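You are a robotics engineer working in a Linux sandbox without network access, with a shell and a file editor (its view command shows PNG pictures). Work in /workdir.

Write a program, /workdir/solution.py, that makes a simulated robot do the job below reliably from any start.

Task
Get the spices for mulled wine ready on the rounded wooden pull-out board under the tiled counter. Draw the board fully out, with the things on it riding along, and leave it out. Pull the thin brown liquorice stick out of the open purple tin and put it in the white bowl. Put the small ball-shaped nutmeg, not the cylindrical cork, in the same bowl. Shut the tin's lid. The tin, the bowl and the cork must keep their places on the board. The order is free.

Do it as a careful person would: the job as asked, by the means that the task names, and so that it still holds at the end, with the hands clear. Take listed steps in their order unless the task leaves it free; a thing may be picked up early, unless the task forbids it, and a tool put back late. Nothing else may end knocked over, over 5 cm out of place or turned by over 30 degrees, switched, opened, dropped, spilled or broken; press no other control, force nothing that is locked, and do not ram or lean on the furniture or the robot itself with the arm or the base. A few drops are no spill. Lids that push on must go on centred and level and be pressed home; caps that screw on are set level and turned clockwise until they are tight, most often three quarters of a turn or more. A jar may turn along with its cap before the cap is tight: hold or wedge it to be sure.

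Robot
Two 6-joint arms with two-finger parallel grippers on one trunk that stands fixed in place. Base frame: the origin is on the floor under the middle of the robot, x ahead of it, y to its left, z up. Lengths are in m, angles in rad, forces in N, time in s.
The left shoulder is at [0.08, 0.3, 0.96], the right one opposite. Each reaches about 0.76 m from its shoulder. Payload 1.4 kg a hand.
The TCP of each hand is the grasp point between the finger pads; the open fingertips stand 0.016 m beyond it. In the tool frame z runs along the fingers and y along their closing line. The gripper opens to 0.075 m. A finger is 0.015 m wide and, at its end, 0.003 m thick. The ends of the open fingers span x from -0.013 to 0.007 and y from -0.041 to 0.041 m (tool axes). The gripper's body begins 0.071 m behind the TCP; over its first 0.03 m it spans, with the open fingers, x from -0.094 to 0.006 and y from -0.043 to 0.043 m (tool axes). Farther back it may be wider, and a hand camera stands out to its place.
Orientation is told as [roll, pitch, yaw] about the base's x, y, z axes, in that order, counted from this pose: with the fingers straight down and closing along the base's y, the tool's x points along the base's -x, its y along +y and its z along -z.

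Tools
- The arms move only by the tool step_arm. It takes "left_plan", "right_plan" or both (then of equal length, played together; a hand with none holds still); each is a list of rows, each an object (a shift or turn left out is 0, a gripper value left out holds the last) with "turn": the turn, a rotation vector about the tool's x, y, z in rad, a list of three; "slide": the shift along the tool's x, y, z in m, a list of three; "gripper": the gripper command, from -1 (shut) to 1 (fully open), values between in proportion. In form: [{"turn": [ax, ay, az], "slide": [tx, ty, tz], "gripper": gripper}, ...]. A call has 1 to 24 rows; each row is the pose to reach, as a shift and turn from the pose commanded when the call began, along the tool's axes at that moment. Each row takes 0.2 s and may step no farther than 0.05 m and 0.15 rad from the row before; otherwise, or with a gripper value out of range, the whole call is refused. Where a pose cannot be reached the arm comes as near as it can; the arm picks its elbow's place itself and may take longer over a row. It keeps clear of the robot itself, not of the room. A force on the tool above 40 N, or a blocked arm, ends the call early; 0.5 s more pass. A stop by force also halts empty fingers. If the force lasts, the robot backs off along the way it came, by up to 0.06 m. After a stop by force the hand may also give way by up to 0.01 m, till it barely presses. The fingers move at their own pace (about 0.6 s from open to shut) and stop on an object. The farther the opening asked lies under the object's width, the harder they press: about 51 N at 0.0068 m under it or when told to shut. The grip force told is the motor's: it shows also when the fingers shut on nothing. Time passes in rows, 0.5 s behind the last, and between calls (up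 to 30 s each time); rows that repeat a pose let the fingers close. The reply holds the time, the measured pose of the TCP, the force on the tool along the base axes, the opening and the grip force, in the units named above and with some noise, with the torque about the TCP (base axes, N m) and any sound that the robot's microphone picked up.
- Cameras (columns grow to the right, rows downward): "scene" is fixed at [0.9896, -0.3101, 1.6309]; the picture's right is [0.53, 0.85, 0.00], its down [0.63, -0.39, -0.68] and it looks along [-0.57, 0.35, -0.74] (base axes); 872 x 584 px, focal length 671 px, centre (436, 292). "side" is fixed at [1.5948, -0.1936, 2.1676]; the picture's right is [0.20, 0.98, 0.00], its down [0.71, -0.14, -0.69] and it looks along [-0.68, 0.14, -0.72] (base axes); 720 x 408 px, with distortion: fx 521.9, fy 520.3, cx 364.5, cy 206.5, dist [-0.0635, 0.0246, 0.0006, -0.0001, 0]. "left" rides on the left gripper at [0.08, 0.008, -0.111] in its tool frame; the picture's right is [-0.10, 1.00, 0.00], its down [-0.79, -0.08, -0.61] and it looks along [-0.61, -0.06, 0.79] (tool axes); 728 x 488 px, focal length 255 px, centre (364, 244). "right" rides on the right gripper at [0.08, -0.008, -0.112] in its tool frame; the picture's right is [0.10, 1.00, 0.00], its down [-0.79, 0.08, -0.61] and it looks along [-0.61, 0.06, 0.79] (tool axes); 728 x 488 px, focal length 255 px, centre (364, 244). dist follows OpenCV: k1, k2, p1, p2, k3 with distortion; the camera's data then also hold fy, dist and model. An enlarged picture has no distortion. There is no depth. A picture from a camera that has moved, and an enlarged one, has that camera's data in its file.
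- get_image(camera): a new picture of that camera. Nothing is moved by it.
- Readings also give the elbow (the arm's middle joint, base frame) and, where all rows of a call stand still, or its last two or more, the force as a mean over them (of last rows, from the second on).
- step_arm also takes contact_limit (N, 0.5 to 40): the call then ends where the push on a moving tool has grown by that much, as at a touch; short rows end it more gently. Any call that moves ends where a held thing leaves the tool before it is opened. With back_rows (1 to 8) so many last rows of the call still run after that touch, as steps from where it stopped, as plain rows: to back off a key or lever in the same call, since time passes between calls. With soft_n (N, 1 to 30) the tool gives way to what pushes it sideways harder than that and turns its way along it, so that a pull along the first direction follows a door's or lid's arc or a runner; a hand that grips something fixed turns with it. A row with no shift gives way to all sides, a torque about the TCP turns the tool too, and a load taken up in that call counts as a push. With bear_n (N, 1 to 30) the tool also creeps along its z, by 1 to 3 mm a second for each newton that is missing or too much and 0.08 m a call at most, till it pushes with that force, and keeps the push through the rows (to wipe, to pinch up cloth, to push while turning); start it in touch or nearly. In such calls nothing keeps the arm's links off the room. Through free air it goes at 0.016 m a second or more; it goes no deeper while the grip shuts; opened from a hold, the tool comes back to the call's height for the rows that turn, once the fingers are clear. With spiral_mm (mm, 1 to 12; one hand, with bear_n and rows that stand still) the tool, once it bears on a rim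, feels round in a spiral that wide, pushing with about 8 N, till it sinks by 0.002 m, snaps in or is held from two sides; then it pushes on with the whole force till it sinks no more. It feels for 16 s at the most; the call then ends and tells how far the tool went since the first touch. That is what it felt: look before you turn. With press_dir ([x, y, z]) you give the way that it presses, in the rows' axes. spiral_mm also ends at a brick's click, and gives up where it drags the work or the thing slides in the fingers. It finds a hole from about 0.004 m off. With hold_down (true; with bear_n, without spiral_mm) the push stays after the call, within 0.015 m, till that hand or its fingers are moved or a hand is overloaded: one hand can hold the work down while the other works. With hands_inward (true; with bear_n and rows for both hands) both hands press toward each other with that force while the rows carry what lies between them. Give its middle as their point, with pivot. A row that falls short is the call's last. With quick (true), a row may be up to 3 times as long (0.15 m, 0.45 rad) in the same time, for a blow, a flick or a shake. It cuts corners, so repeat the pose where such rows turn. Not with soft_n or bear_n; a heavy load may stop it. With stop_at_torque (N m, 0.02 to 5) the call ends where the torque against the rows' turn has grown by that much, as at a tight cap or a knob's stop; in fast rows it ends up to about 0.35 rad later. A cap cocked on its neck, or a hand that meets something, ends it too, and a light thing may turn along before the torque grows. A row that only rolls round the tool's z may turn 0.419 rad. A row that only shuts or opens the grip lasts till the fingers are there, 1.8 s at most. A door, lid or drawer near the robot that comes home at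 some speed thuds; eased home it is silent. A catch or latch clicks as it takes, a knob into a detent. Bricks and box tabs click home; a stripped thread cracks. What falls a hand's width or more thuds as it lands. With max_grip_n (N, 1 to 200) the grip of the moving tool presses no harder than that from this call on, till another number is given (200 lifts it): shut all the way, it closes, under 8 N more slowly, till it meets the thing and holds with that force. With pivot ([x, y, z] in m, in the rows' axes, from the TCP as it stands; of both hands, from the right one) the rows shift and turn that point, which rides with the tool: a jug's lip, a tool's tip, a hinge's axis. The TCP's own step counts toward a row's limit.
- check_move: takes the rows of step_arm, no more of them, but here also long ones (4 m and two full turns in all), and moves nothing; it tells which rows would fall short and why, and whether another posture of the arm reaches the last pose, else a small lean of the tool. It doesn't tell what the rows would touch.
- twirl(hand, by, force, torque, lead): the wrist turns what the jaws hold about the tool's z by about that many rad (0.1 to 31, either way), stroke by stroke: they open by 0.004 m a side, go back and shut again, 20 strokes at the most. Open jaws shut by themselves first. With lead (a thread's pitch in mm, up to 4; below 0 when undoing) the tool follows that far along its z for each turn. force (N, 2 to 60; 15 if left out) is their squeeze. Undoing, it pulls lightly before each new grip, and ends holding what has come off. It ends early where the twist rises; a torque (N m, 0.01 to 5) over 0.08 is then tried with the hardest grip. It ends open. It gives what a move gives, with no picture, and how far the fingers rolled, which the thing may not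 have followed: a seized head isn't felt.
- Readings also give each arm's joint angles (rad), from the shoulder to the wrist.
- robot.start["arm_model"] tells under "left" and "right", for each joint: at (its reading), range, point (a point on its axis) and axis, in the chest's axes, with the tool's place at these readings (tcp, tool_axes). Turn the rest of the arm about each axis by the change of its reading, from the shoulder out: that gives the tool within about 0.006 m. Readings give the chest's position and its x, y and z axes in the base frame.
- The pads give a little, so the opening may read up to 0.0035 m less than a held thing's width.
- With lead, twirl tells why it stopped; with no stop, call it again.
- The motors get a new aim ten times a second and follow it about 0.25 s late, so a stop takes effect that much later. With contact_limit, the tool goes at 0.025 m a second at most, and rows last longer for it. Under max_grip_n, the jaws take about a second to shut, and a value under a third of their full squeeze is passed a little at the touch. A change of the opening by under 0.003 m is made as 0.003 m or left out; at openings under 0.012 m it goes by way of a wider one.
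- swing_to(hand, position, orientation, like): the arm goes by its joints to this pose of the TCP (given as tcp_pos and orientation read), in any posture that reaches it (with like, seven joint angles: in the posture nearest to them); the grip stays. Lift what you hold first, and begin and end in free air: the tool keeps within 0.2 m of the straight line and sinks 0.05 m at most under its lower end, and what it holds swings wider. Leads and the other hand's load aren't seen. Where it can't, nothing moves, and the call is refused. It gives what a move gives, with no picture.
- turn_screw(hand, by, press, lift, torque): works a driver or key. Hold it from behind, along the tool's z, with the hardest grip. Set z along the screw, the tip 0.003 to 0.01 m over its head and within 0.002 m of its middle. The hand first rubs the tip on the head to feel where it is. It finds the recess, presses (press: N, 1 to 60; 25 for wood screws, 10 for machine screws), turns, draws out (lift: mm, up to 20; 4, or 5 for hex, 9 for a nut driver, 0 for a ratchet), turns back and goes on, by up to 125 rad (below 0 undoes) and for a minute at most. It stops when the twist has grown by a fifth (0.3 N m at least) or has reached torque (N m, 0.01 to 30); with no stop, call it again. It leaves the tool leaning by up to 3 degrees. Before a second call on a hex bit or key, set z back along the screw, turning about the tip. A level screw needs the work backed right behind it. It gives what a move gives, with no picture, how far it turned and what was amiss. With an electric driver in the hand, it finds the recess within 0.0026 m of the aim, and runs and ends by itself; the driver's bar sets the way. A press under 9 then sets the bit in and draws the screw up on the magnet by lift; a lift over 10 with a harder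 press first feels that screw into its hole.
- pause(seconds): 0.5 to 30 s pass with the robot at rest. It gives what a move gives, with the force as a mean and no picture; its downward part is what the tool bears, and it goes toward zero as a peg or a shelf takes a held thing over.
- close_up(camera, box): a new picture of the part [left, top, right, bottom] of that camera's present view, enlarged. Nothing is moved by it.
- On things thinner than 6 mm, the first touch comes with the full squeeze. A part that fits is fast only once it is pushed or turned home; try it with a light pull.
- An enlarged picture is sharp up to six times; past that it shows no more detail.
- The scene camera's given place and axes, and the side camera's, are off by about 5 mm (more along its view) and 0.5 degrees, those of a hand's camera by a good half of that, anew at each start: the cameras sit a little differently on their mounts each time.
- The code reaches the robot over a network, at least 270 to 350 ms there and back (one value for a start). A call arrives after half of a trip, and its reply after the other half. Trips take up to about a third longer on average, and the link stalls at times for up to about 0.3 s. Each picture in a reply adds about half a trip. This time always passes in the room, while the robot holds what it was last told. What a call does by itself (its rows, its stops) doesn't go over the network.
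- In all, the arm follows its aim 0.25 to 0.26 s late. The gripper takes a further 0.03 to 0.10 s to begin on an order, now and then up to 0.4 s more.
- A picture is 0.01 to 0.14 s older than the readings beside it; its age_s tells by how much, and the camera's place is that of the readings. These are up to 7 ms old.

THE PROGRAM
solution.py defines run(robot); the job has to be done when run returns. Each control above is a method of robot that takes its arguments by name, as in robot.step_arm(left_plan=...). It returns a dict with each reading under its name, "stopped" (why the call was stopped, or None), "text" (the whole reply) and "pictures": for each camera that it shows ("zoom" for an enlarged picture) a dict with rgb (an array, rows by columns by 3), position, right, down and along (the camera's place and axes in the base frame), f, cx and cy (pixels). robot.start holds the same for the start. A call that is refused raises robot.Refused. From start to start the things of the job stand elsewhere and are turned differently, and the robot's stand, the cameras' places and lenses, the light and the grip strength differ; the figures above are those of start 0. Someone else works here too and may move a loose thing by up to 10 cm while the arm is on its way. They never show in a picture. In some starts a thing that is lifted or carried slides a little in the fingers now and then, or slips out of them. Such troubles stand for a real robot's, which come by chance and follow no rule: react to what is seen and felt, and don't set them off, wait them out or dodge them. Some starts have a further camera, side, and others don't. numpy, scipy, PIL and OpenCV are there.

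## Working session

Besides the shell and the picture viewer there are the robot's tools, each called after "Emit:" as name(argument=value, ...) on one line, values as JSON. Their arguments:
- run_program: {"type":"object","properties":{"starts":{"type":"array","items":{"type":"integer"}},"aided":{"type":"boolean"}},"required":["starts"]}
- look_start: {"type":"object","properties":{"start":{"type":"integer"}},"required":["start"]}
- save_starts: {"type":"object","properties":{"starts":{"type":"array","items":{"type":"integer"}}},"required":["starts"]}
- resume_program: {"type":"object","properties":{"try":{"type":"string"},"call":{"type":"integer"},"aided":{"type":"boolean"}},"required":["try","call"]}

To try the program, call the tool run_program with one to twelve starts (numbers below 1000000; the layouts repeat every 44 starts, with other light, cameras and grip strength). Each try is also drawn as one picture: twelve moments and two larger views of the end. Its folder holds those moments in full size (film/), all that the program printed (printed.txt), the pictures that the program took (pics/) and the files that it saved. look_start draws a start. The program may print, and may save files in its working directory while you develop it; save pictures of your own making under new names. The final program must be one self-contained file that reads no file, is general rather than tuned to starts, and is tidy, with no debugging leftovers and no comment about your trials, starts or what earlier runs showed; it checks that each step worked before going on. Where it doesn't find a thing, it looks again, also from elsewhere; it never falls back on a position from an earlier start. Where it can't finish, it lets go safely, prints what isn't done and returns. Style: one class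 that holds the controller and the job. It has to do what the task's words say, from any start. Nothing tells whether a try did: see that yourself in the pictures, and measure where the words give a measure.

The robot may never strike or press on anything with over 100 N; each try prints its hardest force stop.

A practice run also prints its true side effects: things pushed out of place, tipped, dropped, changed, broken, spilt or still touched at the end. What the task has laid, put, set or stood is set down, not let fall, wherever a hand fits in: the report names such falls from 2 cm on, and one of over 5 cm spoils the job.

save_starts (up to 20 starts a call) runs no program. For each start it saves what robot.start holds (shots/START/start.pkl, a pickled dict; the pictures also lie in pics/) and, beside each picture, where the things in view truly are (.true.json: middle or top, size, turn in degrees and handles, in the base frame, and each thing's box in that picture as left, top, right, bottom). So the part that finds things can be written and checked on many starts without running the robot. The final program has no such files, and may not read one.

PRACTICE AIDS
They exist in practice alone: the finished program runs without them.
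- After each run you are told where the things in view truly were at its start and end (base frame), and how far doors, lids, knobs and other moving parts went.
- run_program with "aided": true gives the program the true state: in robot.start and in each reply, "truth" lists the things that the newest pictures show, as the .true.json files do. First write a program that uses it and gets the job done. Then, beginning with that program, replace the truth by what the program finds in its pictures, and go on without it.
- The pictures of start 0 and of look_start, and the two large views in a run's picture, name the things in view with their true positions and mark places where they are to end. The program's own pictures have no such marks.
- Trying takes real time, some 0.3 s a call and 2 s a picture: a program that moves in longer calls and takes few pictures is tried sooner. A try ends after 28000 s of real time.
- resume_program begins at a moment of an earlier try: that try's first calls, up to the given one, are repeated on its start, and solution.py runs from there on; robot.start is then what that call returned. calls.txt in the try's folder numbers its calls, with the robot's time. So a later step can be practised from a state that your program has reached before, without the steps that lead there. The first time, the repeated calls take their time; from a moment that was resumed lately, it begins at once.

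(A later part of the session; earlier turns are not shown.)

```bash
cd /workdir; mkdir -p dev; cat > dev/tab.py <<'E'
import json,pickle,glob,numpy as np
np.set_printoptions(precision=3,suppress=True,linewidth=200)
for s in range(32):
    d=pickle.load(open(f'shots/{s}/start.pkl','rb'))
    T={}
    for f in sorted(glob.glob(f'shots/{s}/pics/*.true.json')):
        for t in json.load(open(f))['things']: T[t['name']]=t
    b=T['pull-out board']; c=d['pictures']['scene']
    print(s,list(d['pictures']),'cam',c['position'],c['along'],c['f'],c['rgb'].shape, c.get('dist'))
    print('   board',b['centre'],b['handles'],b['axis'],b['now'],b['shut_open'])
    for n,t in T.items():
        if n=='pull-out board':continue
        print('   ',n,t['centre'],t.get('size'),t.get('yaw'),t.get('tilt'),t.get('foot_top_z'),t.get('pivot',''),t.get('now',''),t.get('handles',''))
E
python3 dev/tab.py
```

```text
0 ['scene', 'right', 'left', 'side'] cam [ 0.99  -0.31   1.631] [-0.574  0.355 -0.738] 670.9 (584, 872, 3) None
   board [0.799, 0.215, 0.786] [[0.529, -0.055, 0.786]] [-0.71, -0.71, 0.0] 0.05 [0.0, 0.2]
    liquorice root [0.552, 0.176, 0.809] [0.085, 0.01, 0.01] -45.0 0 [0.804, 0.814]   
    soup bowl [0.656, -0.044, 0.83] [0.15, 0.143, 0.061] -140.0 0 [0.8, 0.861]   
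    nutmeg [0.492, 0.091, 0.809] [0.026, 0.02, 0.019] -161.0 14 [0.797, 0.822]   
    sweet tin lid [0.501, 0.125, 0.918] None None None None [0.516, 0.14, 0.866] 110.0 [[0.487, 0.11, 0.975]]
    sweet tin [0.556, 0.18, 0.832] [0.14, 0.11, 0.064] 135.0 0 [0.8, 0.864]   
1 ['scene', 'right', 'left', 'side'] cam [ 1.125 -0.254  1.578] [-0.642  0.309 -0.701] 708.0 (584, 872, 3) None
   board [0.869, 0.215, 0.786] [[0.6, -0.055, 0.786]] [-0.71, -0.71, 0.0] 0.05 [0.0, 0.2]
    liquorice root [0.677, 0.122, 0.809] [0.085, 0.01, 0.01] -45.0 0 [0.804, 0.814]   
    soup bowl [0.716, -0.037, 0.83] [0.15, 0.143, 0.061] -45.0 0 [0.8, 0.861]   
    nutmeg [0.61, 0.026, 0.809] [0.026, 0.02, 0.019] -13.0 14 [0.797, 0.822]   
    sweet tin lid [0.626, 0.07, 0.918] None None None None [0.641, 0.086, 0.866] 110.0 [[0.612, 0.056, 0.975]]
    sweet tin [0.681, 0.125, 0.832] [0.14, 0.11, 0.064] 135.0 0 [0.8, 0.864]   
2 ['scene', 'right', 'left', 'side'] cam [ 1.067 -0.104  1.628] [-0.671  0.171 -0.722] 695.7 (584, 872, 3) None
   board [0.799, 0.215, 0.786] [[0.529, -0.055, 0.786]] [-0.71, -0.71, 0.0] 0.05 [0.0, 0.2]
    liquorice root [0.537, 0.191, 0.809] [0.085, 0.01, 0.01] -45.0 0 [0.804, 0.814]   
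    soup bowl [0.6, -0.006, 0.83] [0.15, 0.143, 0.061] -34.0 0 [0.8, 0.861]   
    nutmeg [0.463, 0.105, 0.809] [0.026, 0.02, 0.019] 59.0 14 [0.797, 0.822]   
    sweet tin lid [0.486, 0.14, 0.918] None None None None [0.501, 0.155, 0.866] 110.0 [[0.472, 0.125, 0.975]]
    sweet tin [0.541, 0.194, 0.832] [0.14, 0.11, 0.064] 135.0 0 [0.8, 0.864]   
    cork [0.732, 0.032, 0.821] [0.023, 0.023, 0.042] -45.0 0 [0.8, 0.842]   
3 ['scene', 'right', 'left', 'side'] cam [ 0.638 -0.485  1.719] [-0.105  0.541 -0.834] 802.3 (584, 872, 3) None
   board [0.905, 0.179, 0.786] [[0.635, -0.091, 0.786]] [-0.71, -0.71, 0.0] 0.05 [0.0, 0.2]
    liquorice root [0.704, 0.138, 0.809] [0.085, 0.01, 0.01] -45.0 0 [0.804, 0.814]   
    soup bowl [0.77, -0.084, 0.83] [0.15, 0.143, 0.061] 51.0 0 [0.8, 0.861]   
    nutmeg [0.646, 0.064, 0.809] [0.026, 0.02, 0.019] -57.0 14 [0.797, 0.822]   
    sweet tin lid [0.652, 0.087, 0.918] None None None None [0.668, 0.102, 0.866] 110.0 [[0.638, 0.072, 0.975]]
    sweet tin [0.707, 0.141, 0.832] [0.14, 0.11, 0.064] 135.0 0 [0.8, 0.864]   
4 ['scene', 'right', 'left', 'side'] cam [ 0.831 -0.96   1.663] [-0.295  0.768 -0.568] 802.3 (584, 872, 3) None
   board [0.834, 0.179, 0.786] [[0.564, -0.091, 0.786]] [-0.71, -0.71, 0.0] 0.05 [0.0, 0.2]
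    liquorice root [0.658, 0.071, 0.809] [0.085, 0.01, 0.01] -45.0 0 [0.804, 0.814]   
    soup bowl [0.697, -0.088, 0.83] [0.15, 0.143, 0.061] -45.0 0 [0.8, 0.861]   
    nutmeg [0.525, 0.083, 0.809] [0.026, 0.02, 0.019] 130.0 14 [0.797, 0.822]   
    sweet tin lid [0.606, 0.019, 0.918] None None None None [0.622, 0.035, 0.866] 110.0 [[0.592, 0.005, 0.975]]
    sweet tin [0.661, 0.074, 0.832] [0.14, 0.11, 0.064] 135.0 0 [0.8, 0.864]   
5 ['scene', 'right', 'left', 'side'] cam [ 0.885 -0.416  1.65 ] [-0.504  0.422 -0.754] 707.4 (584, 872, 3) None
   board [0.799, 0.144, 0.786] [[0.529, -0.126, 0.786]] [-0.71, -0.71, 0.0] 0.05 [0.0, 0.2]
    liquorice root [0.543, 0.115, 0.809] [0.085, 0.01, 0.01] -45.0 0 [0.804, 0.814]   
    soup bowl [0.617, -0.08, 0.83] [0.15, 0.143, 0.061] -37.0 0 [0.8, 0.861]   
    nutmeg [0.461, 0.036, 0.809] [0.026, 0.02, 0.019] 19.0 14 [0.797, 0.822]   
    sweet tin lid [0.492, 0.063, 0.918] None None None None [0.507, 0.078, 0.866] 110.0 [[0.477, 0.049, 0.975]]
    sweet tin [0.547, 0.118, 0.832] [0.14, 0.11, 0.064] 135.0 0 [0.8, 0.864]   
    cork [0.738, -0.045, 0.821] [0.023, 0.023, 0.042] -45.0 0 [0.8, 0.842]   
6 ['scene', 'right', 'left', 'side'] cam [ 1.101 -0.549  1.912] [-0.476  0.412 -0.777] 802.3 (584, 872, 3) None
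   board [0.834, 0.179, 0.786] [[0.564, -0.091, 0.786]] [-0.71, -0.71, 0.0] 0.05 [0.0, 0.2]
    liquorice root [0.663, 0.065, 0.809] [0.085, 0.01, 0.01] -45.0 0 [0.804, 0.814]   
    soup bowl [0.702, -0.094, 0.83] [0.15, 0.143, 0.061] -45.0 0 [0.8, 0.861]   
    nutmeg [0.613, -0.006, 0.809] [0.026, 0.02, 0.019] -123.0 14 [0.797, 0.822]   
    sweet tin lid [0.612, 0.014, 0.918] None None None None [0.627, 0.029, 0.866] 110.0 [[0.598, -0.001, 0.975]]
    sweet tin [0.667, 0.069, 0.832] [0.14, 0.11, 0.064] 135.0 0 [0.8, 0.864]   
7 ['scene', 'right', 'left', 'side'] cam [ 1.202 -0.189  1.56 ] [-0.709  0.233 -0.666] 665.2 (584, 872, 3) None
   board [0.905, 0.179, 0.786] [[0.635, -0.091, 0.786]] [-0.71, -0.71, 0.0] 0.05 [0.0, 0.2]
    liquorice root [0.625, 0.174, 0.809] [0.085, 0.01, 0.01] -45.0 0 [0.804, 0.814]   
    soup bowl [0.732, -0.069, 0.83] [0.15, 0.143, 0.061] 46.0 0 [0.8, 0.861]   
    nutmeg [0.556, 0.094, 0.809] [0.026, 0.02, 0.019] 109.0 14 [0.797, 0.822]   
    sweet tin lid [0.574, 0.123, 0.918] None None None None [0.589, 0.138, 0.866] 110.0 [[0.559, 0.108, 0.975]]
    sweet tin [0.629, 0.177, 0.832] [0.14, 0.11, 0.064] 135.0 0 [0.8, 0.864]   
8 ['scene', 'right', 'left', 'side'] cam [ 0.906 -0.338  1.676] [-0.46   0.365 -0.809] 733.3 (584, 872, 3) None
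   board [0.799, 0.215, 0.786] [[0.529, -0.055, 0.786]] [-0.71, -0.71, 0.0] 0.05 [0.0, 0.2]
    liquorice root [0.635, 0.093, 0.809] [0.085, 0.01, 0.01] -45.0 0 [0.804, 0.814]   
    soup bowl [0.674, -0.066, 0.83] [0.15, 0.143, 0.061] -45.0 0 [0.8, 0.861]   
    nutmeg [0.498, 0.1, 0.809] [0.026, 0.02, 0.019] -132.0 14 [0.797, 0.822]   
    sweet tin lid [0.584, 0.042, 0.918] None None None None [0.599, 0.057, 0.866] 110.0 [[0.569, 0.028, 0.975]]
    sweet tin [0.639, 0.097, 0.832] [0.14, 0.11, 0.064] 135.0 0 [0.8, 0.864]   
9 ['scene', 'right', 'left', 'side'] cam [ 1.075 -0.243  1.602] [-0.655  0.283 -0.7  ] 696.5 (584, 872, 3) None
   board [0.834, 0.179, 0.786] [[0.564, -0.091, 0.786]] [-0.71, -0.71, 0.0] 0.05 [0.0, 0.2]
    liquorice root [0.569, 0.159, 0.809] [0.085, 0.01, 0.01] -45.0 0 [0.804, 0.814]   
    soup bowl [0.641, -0.048, 0.83] [0.15, 0.143, 0.061] 41.0 0 [0.8, 0.861]   
    nutmeg [0.535, 0.078, 0.809] [0.026, 0.02, 0.019] -46.0 14 [0.797, 0.822]   
    sweet tin lid [0.518, 0.108, 0.918] None None None None [0.533, 0.123, 0.866] 110.0 [[0.504, 0.093, 0.975]]
    sweet tin [0.573, 0.163, 0.832] [0.14, 0.11, 0.064] 135.0 0 [0.8, 0.864]   
10 ['scene', 'right', 'left', 'side'] cam [0.093 0.397 1.674] [ 0.433 -0.553 -0.712] 802.3 (584, 872, 3) None
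   board [0.834, 0.109, 0.786] [[0.564, -0.161, 0.786]] [-0.71, -0.71, 0.0] 0.05 [0.0, 0.2]
    liquorice root [0.593, 0.065, 0.809] [0.085, 0.01, 0.01] -45.0 0 [0.804, 0.814]   
    soup bowl [0.657, -0.131, 0.83] [0.15, 0.143, 0.061] 122.0 0 [0.8, 0.861]   
    nutmeg [0.491, 0.026, 0.809] [0.026, 0.02, 0.019] 95.0 14 [0.797, 0.822]   
    sweet tin lid [0.541, 0.014, 0.918] None None None None [0.556, 0.029, 0.866] 110.0 [[0.527, -0.001, 0.975]]
    sweet tin [0.596, 0.069, 0.832] [0.14, 0.11, 0.064] 135.0 0 [0.8, 0.864]   
    cork [0.787, -0.094, 0.821] [0.023, 0.023, 0.042] -45.0 0 [0.8, 0.842]   
11 ['scene', 'right', 'left', 'side'] cam [ 1.324 -0.5    1.68 ] [-0.718  0.388 -0.578] 802.3 (584, 872, 3) None
   board [0.763, 0.179, 0.786] [[0.494, -0.091, 0.786]] [-0.71, -0.71, 0.0] 0.05 [0.0, 0.2]
    liquorice root [0.566, 0.091, 0.809] [0.085, 0.01, 0.01] -45.0 0 [0.804, 0.814]   
    soup bowl [0.605, -0.068, 0.83] [0.15, 0.143, 0.061] -45.0 0 [0.8, 0.861]   
    nutmeg [0.476, 0.043, 0.809] [0.026, 0.02, 0.019] 128.0 14 [0.797, 0.822]   
    sweet tin lid [0.515, 0.04, 0.918] None None None None [0.53, 0.055, 0.866] 110.0 [[0.501, 0.026, 0.975]]
    sweet tin [0.57, 0.095, 0.832] [0.14, 0.11, 0.064] 135.0 0 [0.8, 0.864]   
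    cork [0.761, -0.068, 0.821] [0.023, 0.023, 0.042] -45.0 0 [0.8, 0.842]   
12 ['scene', 'right', 'left', 'side'] cam [ 1.004 -0.156  1.697] [-0.573  0.194 -0.796] 654.8 (584, 872, 3) None
   board [0.834, 0.179, 0.786] [[0.564, -0.091, 0.786]] [-0.71, -0.71, 0.0] 0.05 [0.0, 0.2]
    liquorice root [0.556, 0.173, 0.809] [0.085, 0.01, 0.01] -45.0 0 [0.804, 0.814]   
    soup bowl [0.626, -0.039, 0.83] [0.15, 0.143, 0.061] 73.0 0 [0.8, 0.861]   
    nutmeg [0.498, 0.079, 0.809] [0.026, 0.02, 0.019] 158.0 14 [0.797, 0.822]   
    sweet tin lid [0.504, 0.121, 0.918] None None None None [0.52, 0.136, 0.866] 110.0 [[0.49, 0.107, 0.975]]
    sweet tin [0.559, 0.176, 0.832] [0.14, 0.11, 0.064] 135.0 0 [0.8, 0.864]   
13 ['scene', 'right', 'left', 'side'] cam [ 1.123 -0.453  1.421] [-0.694  0.47  -0.545] 716.2 (584, 872, 3) None
   board [0.834, 0.179, 0.786] [[0.564, -0.091, 0.786]] [-0.71, -0.71, 0.0] 0.05 [0.0, 0.2]
    liquorice root [0.648, 0.08, 0.809] [0.085, 0.01, 0.01] -45.0 0 [0.804, 0.814]   
    soup bowl [0.708, -0.094, 0.83] [0.15, 0.143, 0.061] 141.0 0 [0.8, 0.861]   
    nutmeg [0.584, 0.026, 0.809] [0.026, 0.02, 0.019] -57.0 14 [0.797, 0.822]   
    sweet tin lid [0.597, 0.029, 0.918] None None None None [0.612, 0.044, 0.866] 110.0 [[0.583, 0.014, 0.975]]
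    sweet tin [0.652, 0.083, 0.832] [0.14, 0.11, 0.064] 135.0 0 [0.8, 0.864]   
14 ['scene', 'right', 'left', 'side'] cam [ 0.958 -0.441  1.587] [-0.527  0.476 -0.705] 755.0 (584, 872, 3) None
   board [0.834, 0.179, 0.786] [[0.564, -0.091, 0.786]] [-0.71, -0.71, 0.0] 0.05 [0.0, 0.2]
    liquorice root [0.634, 0.095, 0.809] [0.085, 0.01, 0.01] -45.0 0 [0.804, 0.814]   
    soup bowl [0.672, -0.064, 0.83] [0.15, 0.143, 0.061] -45.0 0 [0.8, 0.861]   
    nutmeg [0.527, 0.044, 0.809] [0.026, 0.02, 0.019] -103.0 14 [0.797, 0.822]   
    sweet tin lid [0.582, 0.043, 0.918] None None None None [0.598, 0.059, 0.866] 110.0 [[0.568, 0.029, 0.975]]
    sweet tin [0.637, 0.098, 0.832] [0.14, 0.11, 0.064] 135.0 0 [0.8, 0.864]   
15 ['scene', 'right', 'left', 'side'] cam [ 0.872 -0.468  1.586] [-0.508  0.527 -0.682] 802.3 (584, 872, 3) None
   board [0.799, 0.215, 0.786] [[0.529, -0.055, 0.786]] [-0.71, -0.71, 0.0] 0.05 [0.0, 0.2]
    liquorice root [0.553, 0.129, 0.809] [0.085, 0.01, 0.01] -45.0 0 [0.804, 0.814]   
    soup bowl [0.592, -0.03, 0.83] [0.15, 0.143, 0.061] -45.0 0 [0.8, 0.861]   
    nutmeg [0.448, 0.123, 0.809] [0.026, 0.02, 0.019] 109.0 14 [0.797, 0.822]   
    sweet tin lid [0.502, 0.077, 0.918] None None None None [0.517, 0.093, 0.866] 110.0 [[0.487, 0.063, 0.975]]
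    sweet tin [0.556, 0.132, 0.832] [0.14, 0.11, 0.064] 135.0 0 [0.8, 0.864]   
    cork [0.747, -0.03, 0.821] [0.023, 0.023, 0.042] -45.0 0 [0.8, 0.842]   
16 ['scene', 'right', 'left', 'side'] cam [ 1.214 -0.414  1.862] [-0.633  0.354 -0.689] 802.3 (584, 872, 3) None
   board [0.799, 0.215, 0.786] [[0.529, -0.055, 0.786]] [-0.71, -0.71, 0.0] 0.05 [0.0, 0.2]
    liquorice root [0.515, 0.214, 0.809] [0.085, 0.01, 0.01] -45.0 0 [0.804, 0.814]   
    soup bowl [0.554, 0.013, 0.83] [0.15, 0.143, 0.061] -55.0 0 [0.8, 0.861]   
    nutmeg [0.454, 0.162, 0.809] [0.026, 0.02, 0.019] -168.0 14 [0.797, 0.822]   
    sweet tin lid [0.463, 0.162, 0.918] None None None None [0.479, 0.177, 0.866] 110.0 [[0.449, 0.148, 0.975]]
    sweet tin [0.518, 0.217, 0.832] [0.14, 0.11, 0.064] 135.0 0 [0.8, 0.864]   
    cork [0.709, 0.054, 0.821] [0.023, 0.023, 0.042] -45.0 0 [0.8, 0.842]   
17 ['scene', 'right', 'left', 'side'] cam [ 1.25  -0.649  1.692] [-0.626  0.519 -0.582] 802.3 (584, 872, 3) None
   board [0.869, 0.215, 0.786] [[0.6, -0.055, 0.786]] [-0.71, -0.71, 0.0] 0.05 [0.0, 0.2]
    liquorice root [0.621, 0.126, 0.809] [0.085, 0.01, 0.01] -45.0 0 [0.804, 0.814]   
    soup bowl [0.66, -0.033, 0.83] [0.15, 0.143, 0.061] -45.0 0 [0.8, 0.861]   
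    nutmeg [0.545, 0.065, 0.809] [0.026, 0.02, 0.019] -45.0 14 [0.797, 0.822]   
    sweet tin lid [0.569, 0.074, 0.918] None None None None [0.585, 0.09, 0.866] 110.0 [[0.555, 0.06, 0.975]]
    sweet tin [0.624, 0.129, 0.832] [0.14, 0.11, 0.064] 135.0 0 [0.8, 0.864]   
18 ['scene', 'right', 'left', 'side'] cam [0.371 0.526 1.633] [ 0.22  -0.733 -0.643] 802.3 (584, 872, 3) None
   board [0.905, 0.038, 0.786] [[0.635, -0.232, 0.786]] [-0.71, -0.71, 0.0] 0.05 [0.0, 0.2]
    liquorice root [0.712, 0.005, 0.809] [0.085, 0.01, 0.01] -45.0 0 [0.804, 0.814]   
    soup bowl [0.771, -0.221, 0.83] [0.15, 0.143, 0.061] 158.0 0 [0.8, 0.861]   
    nutmeg [0.642, -0.038, 0.809] [0.026, 0.02, 0.019] -29.0 14 [0.797, 0.822]   
    sweet tin lid [0.661, -0.046, 0.918] None None None None [0.676, -0.031, 0.866] 110.0 [[0.646, -0.061, 0.975]]
    spark button [0.297, 0.7, 0.916] None None None None  -0.0 [[0.297, 0.7, 0.92]]
    sweet tin [0.716, 0.008, 0.832] [0.14, 0.11, 0.064] 135.0 0 [0.8, 0.864]   
    fridge door [0.339, 0.474, 0.481] None None None None [0.562, 0.223, 0.125] 0.0 [[0.127, 0.626, 0.7]]
19 ['scene', 'right', 'left', 'side'] cam [ 1.166 -0.433  1.929] [-0.532  0.327 -0.781] 802.3 (584, 872, 3) None
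   board [0.834, 0.179, 0.786] [[0.564, -0.091, 0.786]] [-0.71, -0.71, 0.0] 0.05 [0.0, 0.2]
    liquorice root [0.642, 0.086, 0.809] [0.085, 0.01, 0.01] -45.0 0 [0.804, 0.814]   
    soup bowl [0.681, -0.073, 0.83] [0.15, 0.143, 0.061] -45.0 0 [0.8, 0.861]   
    nutmeg [0.522, 0.126, 0.809] [0.026, 0.02, 0.019] -26.0 14 [0.797, 0.822]   
    sweet tin lid [0.591, 0.035, 0.918] None None None None [0.606, 0.05, 0.866] 110.0 [[0.576, 0.021, 0.975]]
    sweet tin [0.646, 0.09, 0.832] [0.14, 0.11, 0.064] 135.0 0 [0.8, 0.864]   
20 ['scene', 'right', 'left', 'side'] cam [ 0.924 -0.25   1.716] [-0.462  0.289 -0.838] 644.5 (584, 872, 3) None
   board [0.799, 0.215, 0.786] [[0.529, -0.055, 0.786]] [-0.71, -0.71, 0.0] 0.05 [0.0, 0.2]
    liquorice root [0.601, 0.177, 0.809] [0.085, 0.01, 0.01] -45.0 0 [0.804, 0.814]   
    soup bowl [0.699, -0.058, 0.83] [0.15, 0.143, 0.061] 131.0 0 [0.8, 0.861]   
    nutmeg [0.512, 0.099, 0.809] [0.026, 0.02, 0.019] 54.0 14 [0.797, 0.822]   
    sweet tin lid [0.55, 0.125, 0.918] None None None None [0.565, 0.141, 0.866] 110.0 [[0.535, 0.111, 0.975]]
    sweet tin [0.605, 0.18, 0.832] [0.14, 0.11, 0.064] 135.0 0 [0.8, 0.864]   
21 ['scene', 'right', 'left', 'side'] cam [ 0.974 -0.224  1.72 ] [-0.449  0.248 -0.858] 705.2 (584, 872, 3) None
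   board [0.869, 0.215, 0.786] [[0.6, -0.055, 0.786]] [-0.71, -0.71, 0.0] 0.05 [0.0, 0.2]
    liquorice root [0.702, 0.097, 0.809] [0.085, 0.01, 0.01] -45.0 0 [0.804, 0.814]   
    soup bowl [0.741, -0.062, 0.83] [0.15, 0.143, 0.061] -45.0 0 [0.8, 0.861]   
    nutmeg [0.514, 0.123, 0.809] [0.026, 0.02, 0.019] -117.0 14 [0.797, 0.822]   
    sweet tin lid [0.651, 0.046, 0.918] None None None None [0.666, 0.061, 0.866] 110.0 [[0.636, 0.031, 0.975]]
    sweet tin [0.706, 0.1, 0.832] [0.14, 0.11, 0.064] 135.0 0 [0.8, 0.864]   
22 ['scene', 'right', 'left', 'side'] cam [0.104 0.461 1.629] [ 0.377 -0.556 -0.741] 630.1 (584, 872, 3) None
   board [0.834, 0.109, 0.786] [[0.564, -0.161, 0.786]] [-0.71, -0.71, 0.0] 0.05 [0.0, 0.2]
    liquorice root [0.636, 0.021, 0.809] [0.085, 0.01, 0.01] -45.0 0 [0.804, 0.814]   
    soup bowl [0.675, -0.138, 0.83] [0.15, 0.143, 0.061] -45.0 0 [0.8, 0.861]   
    nutmeg [0.501, -0.005, 0.809] [0.026, 0.02, 0.019] -136.0 14 [0.797, 0.822]   
    sweet tin lid [0.585, -0.03, 0.918] None None None None [0.6, -0.015, 0.866] 110.0 [[0.571, -0.044, 0.975]]
    sweet tin [0.64, 0.025, 0.832] [0.14, 0.11, 0.064] 135.0 0 [0.8, 0.864]   
23 ['scene', 'right', 'left', 'side'] cam [ 1.048 -0.381  1.613] [-0.521  0.403 -0.752] 710.1 (584, 872, 3) None
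   board [0.905, 0.179, 0.786] [[0.635, -0.091, 0.786]] [-0.71, -0.71, 0.0] 0.05 [0.0, 0.2]
    liquorice root [0.728, 0.071, 0.809] [0.085, 0.01, 0.01] -45.0 0 [0.804, 0.814]   
    soup bowl [0.767, -0.088, 0.83] [0.15, 0.143, 0.061] -45.0 0 [0.8, 0.861]   
    nutmeg [0.641, 0.001, 0.809] [0.026, 0.02, 0.019] 83.0 14 [0.797, 0.822]   
    sweet tin lid [0.676, 0.02, 0.918] None None None None [0.692, 0.035, 0.866] 110.0 [[0.662, 0.006, 0.975]]
    sweet tin [0.731, 0.075, 0.832] [0.14, 0.11, 0.064] 135.0 0 [0.8, 0.864]   
24 ['scene', 'right', 'left', 'side'] cam [ 0.934 -0.494  1.547] [-0.515  0.558 -0.651] 769.5 (584, 872, 3) None
   board [0.834, 0.179, 0.786] [[0.564, -0.091, 0.786]] [-0.71, -0.71, 0.0] 0.05 [0.0, 0.2]
    liquorice root [0.59, 0.139, 0.809] [0.085, 0.01, 0.01] -45.0 0 [0.804, 0.814]   
    soup bowl [0.658, -0.054, 0.83] [0.15, 0.143, 0.061] 37.0 0 [0.8, 0.861]   
    nutmeg [0.534, 0.082, 0.809] [0.026, 0.02, 0.019] -97.0 14 [0.797, 0.822]   
    sweet tin lid [0.538, 0.087, 0.918] None None None None [0.554, 0.103, 0.866] 110.0 [[0.524, 0.073, 0.975]]
    sweet tin [0.593, 0.142, 0.832] [0.14, 0.11, 0.064] 135.0 0 [0.8, 0.864]   
25 ['scene', 'right', 'left', 'side'] cam [ 1.155 -0.23   2.023] [-0.52   0.213 -0.827] 802.3 (584, 872, 3) None
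   board [0.869, 0.215, 0.786] [[0.6, -0.055, 0.786]] [-0.71, -0.71, 0.0] 0.05 [0.0, 0.2]
    liquorice root [0.6, 0.199, 0.809] [0.085, 0.01, 0.01] -45.0 0 [0.804, 0.814]   
    soup bowl [0.659, 0.007, 0.83] [0.15, 0.143, 0.061] -52.0 0 [0.8, 0.861]   
    nutmeg [0.557, 0.113, 0.809] [0.026, 0.02, 0.019] 119.0 14 [0.797, 0.822]   
    sweet tin lid [0.548, 0.148, 0.918] None None None None [0.564, 0.163, 0.866] 110.0 [[0.534, 0.134, 0.975]]
    sweet tin [0.603, 0.203, 0.832] [0.14, 0.11, 0.064] 135.0 0 [0.8, 0.864]   
26 ['scene', 'right', 'left', 'side'] cam [0.214 0.527 1.672] [ 0.316 -0.547 -0.775] 673.9 (584, 872, 3) None
   board [0.869, 0.215, 0.786] [[0.6, -0.055, 0.786]] [-0.71, -0.71, 0.0] 0.05 [0.0, 0.2]
    liquorice root [0.681, 0.118, 0.809] [0.085, 0.01, 0.01] -45.0 0 [0.804, 0.814]   
    soup bowl [0.72, -0.041, 0.83] [0.15, 0.143, 0.061] -45.0 0 [0.8, 0.861]   
    nutmeg [0.591, 0.064, 0.809] [0.026, 0.02, 0.019] -132.0 14 [0.797, 0.822]   
    sweet tin lid [0.63, 0.067, 0.918] None None None None [0.645, 0.082, 0.866] 110.0 [[0.615, 0.052, 0.975]]
    sweet tin [0.684, 0.122, 0.832] [0.14, 0.11, 0.064] 135.0 0 [0.8, 0.864]   
27 ['scene', 'right', 'left', 'side'] cam [ 0.904 -0.426  1.674] [-0.391  0.402 -0.828] 724.1 (584, 872, 3) None
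   board [0.869, 0.144, 0.786] [[0.6, -0.126, 0.786]] [-0.71, -0.71, 0.0] 0.05 [0.0, 0.2]
    liquorice root [0.712, 0.016, 0.809] [0.085, 0.01, 0.01] -45.0 0 [0.804, 0.814]   
    soup bowl [0.751, -0.143, 0.83] [0.15, 0.143, 0.061] -45.0 0 [0.8, 0.861]   
    nutmeg [0.583, 0.019, 0.809] [0.026, 0.02, 0.019] 109.0 14 [0.797, 0.822]   
    sweet tin lid [0.661, -0.035, 0.918] None None None None [0.676, -0.02, 0.866] 110.0 [[0.646, -0.049, 0.975]]
    sweet tin [0.716, 0.02, 0.832] [0.14, 0.11, 0.064] 135.0 0 [0.8, 0.864]   
28 ['scene', 'right', 'left', 'side'] cam [ 0.933 -0.401  1.593] [-0.575  0.474 -0.667] 802.3 (584, 872, 3) None
   board [0.799, 0.215, 0.786] [[0.529, -0.055, 0.786]] [-0.71, -0.71, 0.0] 0.05 [0.0, 0.2]
    liquorice root [0.54, 0.188, 0.809] [0.085, 0.01, 0.01] -45.0 0 [0.804, 0.814]   
    soup bowl [0.579, 0.029, 0.83] [0.15, 0.143, 0.061] -45.0 0 [0.8, 0.861]   
    nutmeg [0.485, 0.136, 0.809] [0.026, 0.02, 0.019] 132.0 14 [0.797, 0.822]   
    sweet tin lid [0.489, 0.137, 0.918] None None None None [0.504, 0.152, 0.866] 110.0 [[0.475, 0.122, 0.975]]
    sweet tin [0.544, 0.192, 0.832] [0.14, 0.11, 0.064] 135.0 0 [0.8, 0.864]   
    cork [0.735, 0.029, 0.821] [0.023, 0.023, 0.042] -45.0 0 [0.8, 0.842]   
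29 ['scene', 'right', 'left', 'side'] cam [ 1.062 -0.515  1.96 ] [-0.434  0.374 -0.82 ] 802.3 (584, 872, 3) None
   board [0.834, 0.179, 0.786] [[0.564, -0.091, 0.786]] [-0.71, -0.71, 0.0] 0.05 [0.0, 0.2]
    liquorice root [0.677, 0.052, 0.809] [0.085, 0.01, 0.01] -45.0 0 [0.804, 0.814]   
    soup bowl [0.716, -0.107, 0.83] [0.15, 0.143, 0.061] -45.0 0 [0.8, 0.861]   
    nutmeg [0.502, 0.068, 0.809] [0.026, 0.02, 0.019] 62.0 14 [0.797, 0.822]   
    sweet tin lid [0.625, 0.0, 0.918] None None None None [0.641, 0.016, 0.866] 110.0 [[0.611, -0.014, 0.975]]
    sweet tin [0.68, 0.055, 0.832] [0.14, 0.11, 0.064] 135.0 0 [0.8, 0.864]   
30 ['scene', 'right', 'left', 'side'] cam [ 1.201 -0.166  1.516] [-0.754  0.242 -0.611] 720.4 (584, 872, 3) None
   board [0.869, 0.215, 0.786] [[0.6, -0.055, 0.786]] [-0.71, -0.71, 0.0] 0.05 [0.0, 0.2]
    liquorice root [0.599, 0.2, 0.809] [0.085, 0.01, 0.01] -45.0 0 [0.804, 0.814]   
    soup bowl [0.669, 0.014, 0.83] [0.15, 0.143, 0.061] -55.0 0 [0.8, 0.861]   
    nutmeg [0.57, 0.089, 0.809] [0.026, 0.02, 0.019] 72.0 14 [0.797, 0.822]   
    sweet tin lid [0.548, 0.149, 0.918] None None None None [0.563, 0.164, 0.866] 110.0 [[0.533, 0.134, 0.975]]
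    sweet tin [0.602, 0.204, 0.832] [0.14, 0.11, 0.064] 135.0 0 [0.8, 0.864]   
31 ['scene', 'right', 'left', 'side'] cam [ 0.957 -0.591  1.497] [-0.451  0.635 -0.627] 788.7 (584, 872, 3) None
   board [0.905, 0.179, 0.786] [[0.635, -0.091, 0.786]] [-0.71, -0.71, 0.0] 0.05 [0.0, 0.2]
    liquorice root [0.741, 0.058, 0.809] [0.085, 0.01, 0.01] -45.0 0 [0.804, 0.814]   
    soup bowl [0.78, -0.101, 0.83] [0.15, 0.143, 0.061] -45.0 0 [0.8, 0.861]   
    nutmeg [0.564, 0.101, 0.809] [0.026, 0.02, 0.019] -149.0 14 [0.797, 0.822]   
    sweet tin lid [0.69, 0.007, 0.918] None None None None [0.705, 0.022, 0.866] 110.0 [[0.675, -0.008, 0.975]]
    sweet tin [0.745, 0.062, 0.832] [0.14, 0.11, 0.064] 135.0 0 [0.8, 0.864]   
```

```bash
cd /workdir; cat > dev/mont.py <<'E'
import cv2,numpy as np,sys
def mont(ims,cols,w):
    out=[]
    h=int(w*0.67)
    for im in ims: out.append(cv2.resize(im,(w,h),interpolation=cv2.INTER_AREA))
    while len(out)%cols: out.append(np.zeros_like(out[0]))
    return np.vstack([np.hstack(out[i:i+cols]) for i in range(0,len(out),cols)])
if __name__=='__main__':
    for k in range(2):
        ims=[]
        for s in range(k*16,k*16+16):
            im=cv2.imread(f'shots/{s}/pics/000_scene.png'); cv2.putText(im,str(s),(10,50),0,1.8,(0,255,255),3); ims.append(im)
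        cv2.imwrite(f'dev/m{k}.png',mont(ims,4,480))
E
python3 dev/mont.py
```

```text
(no output)
```

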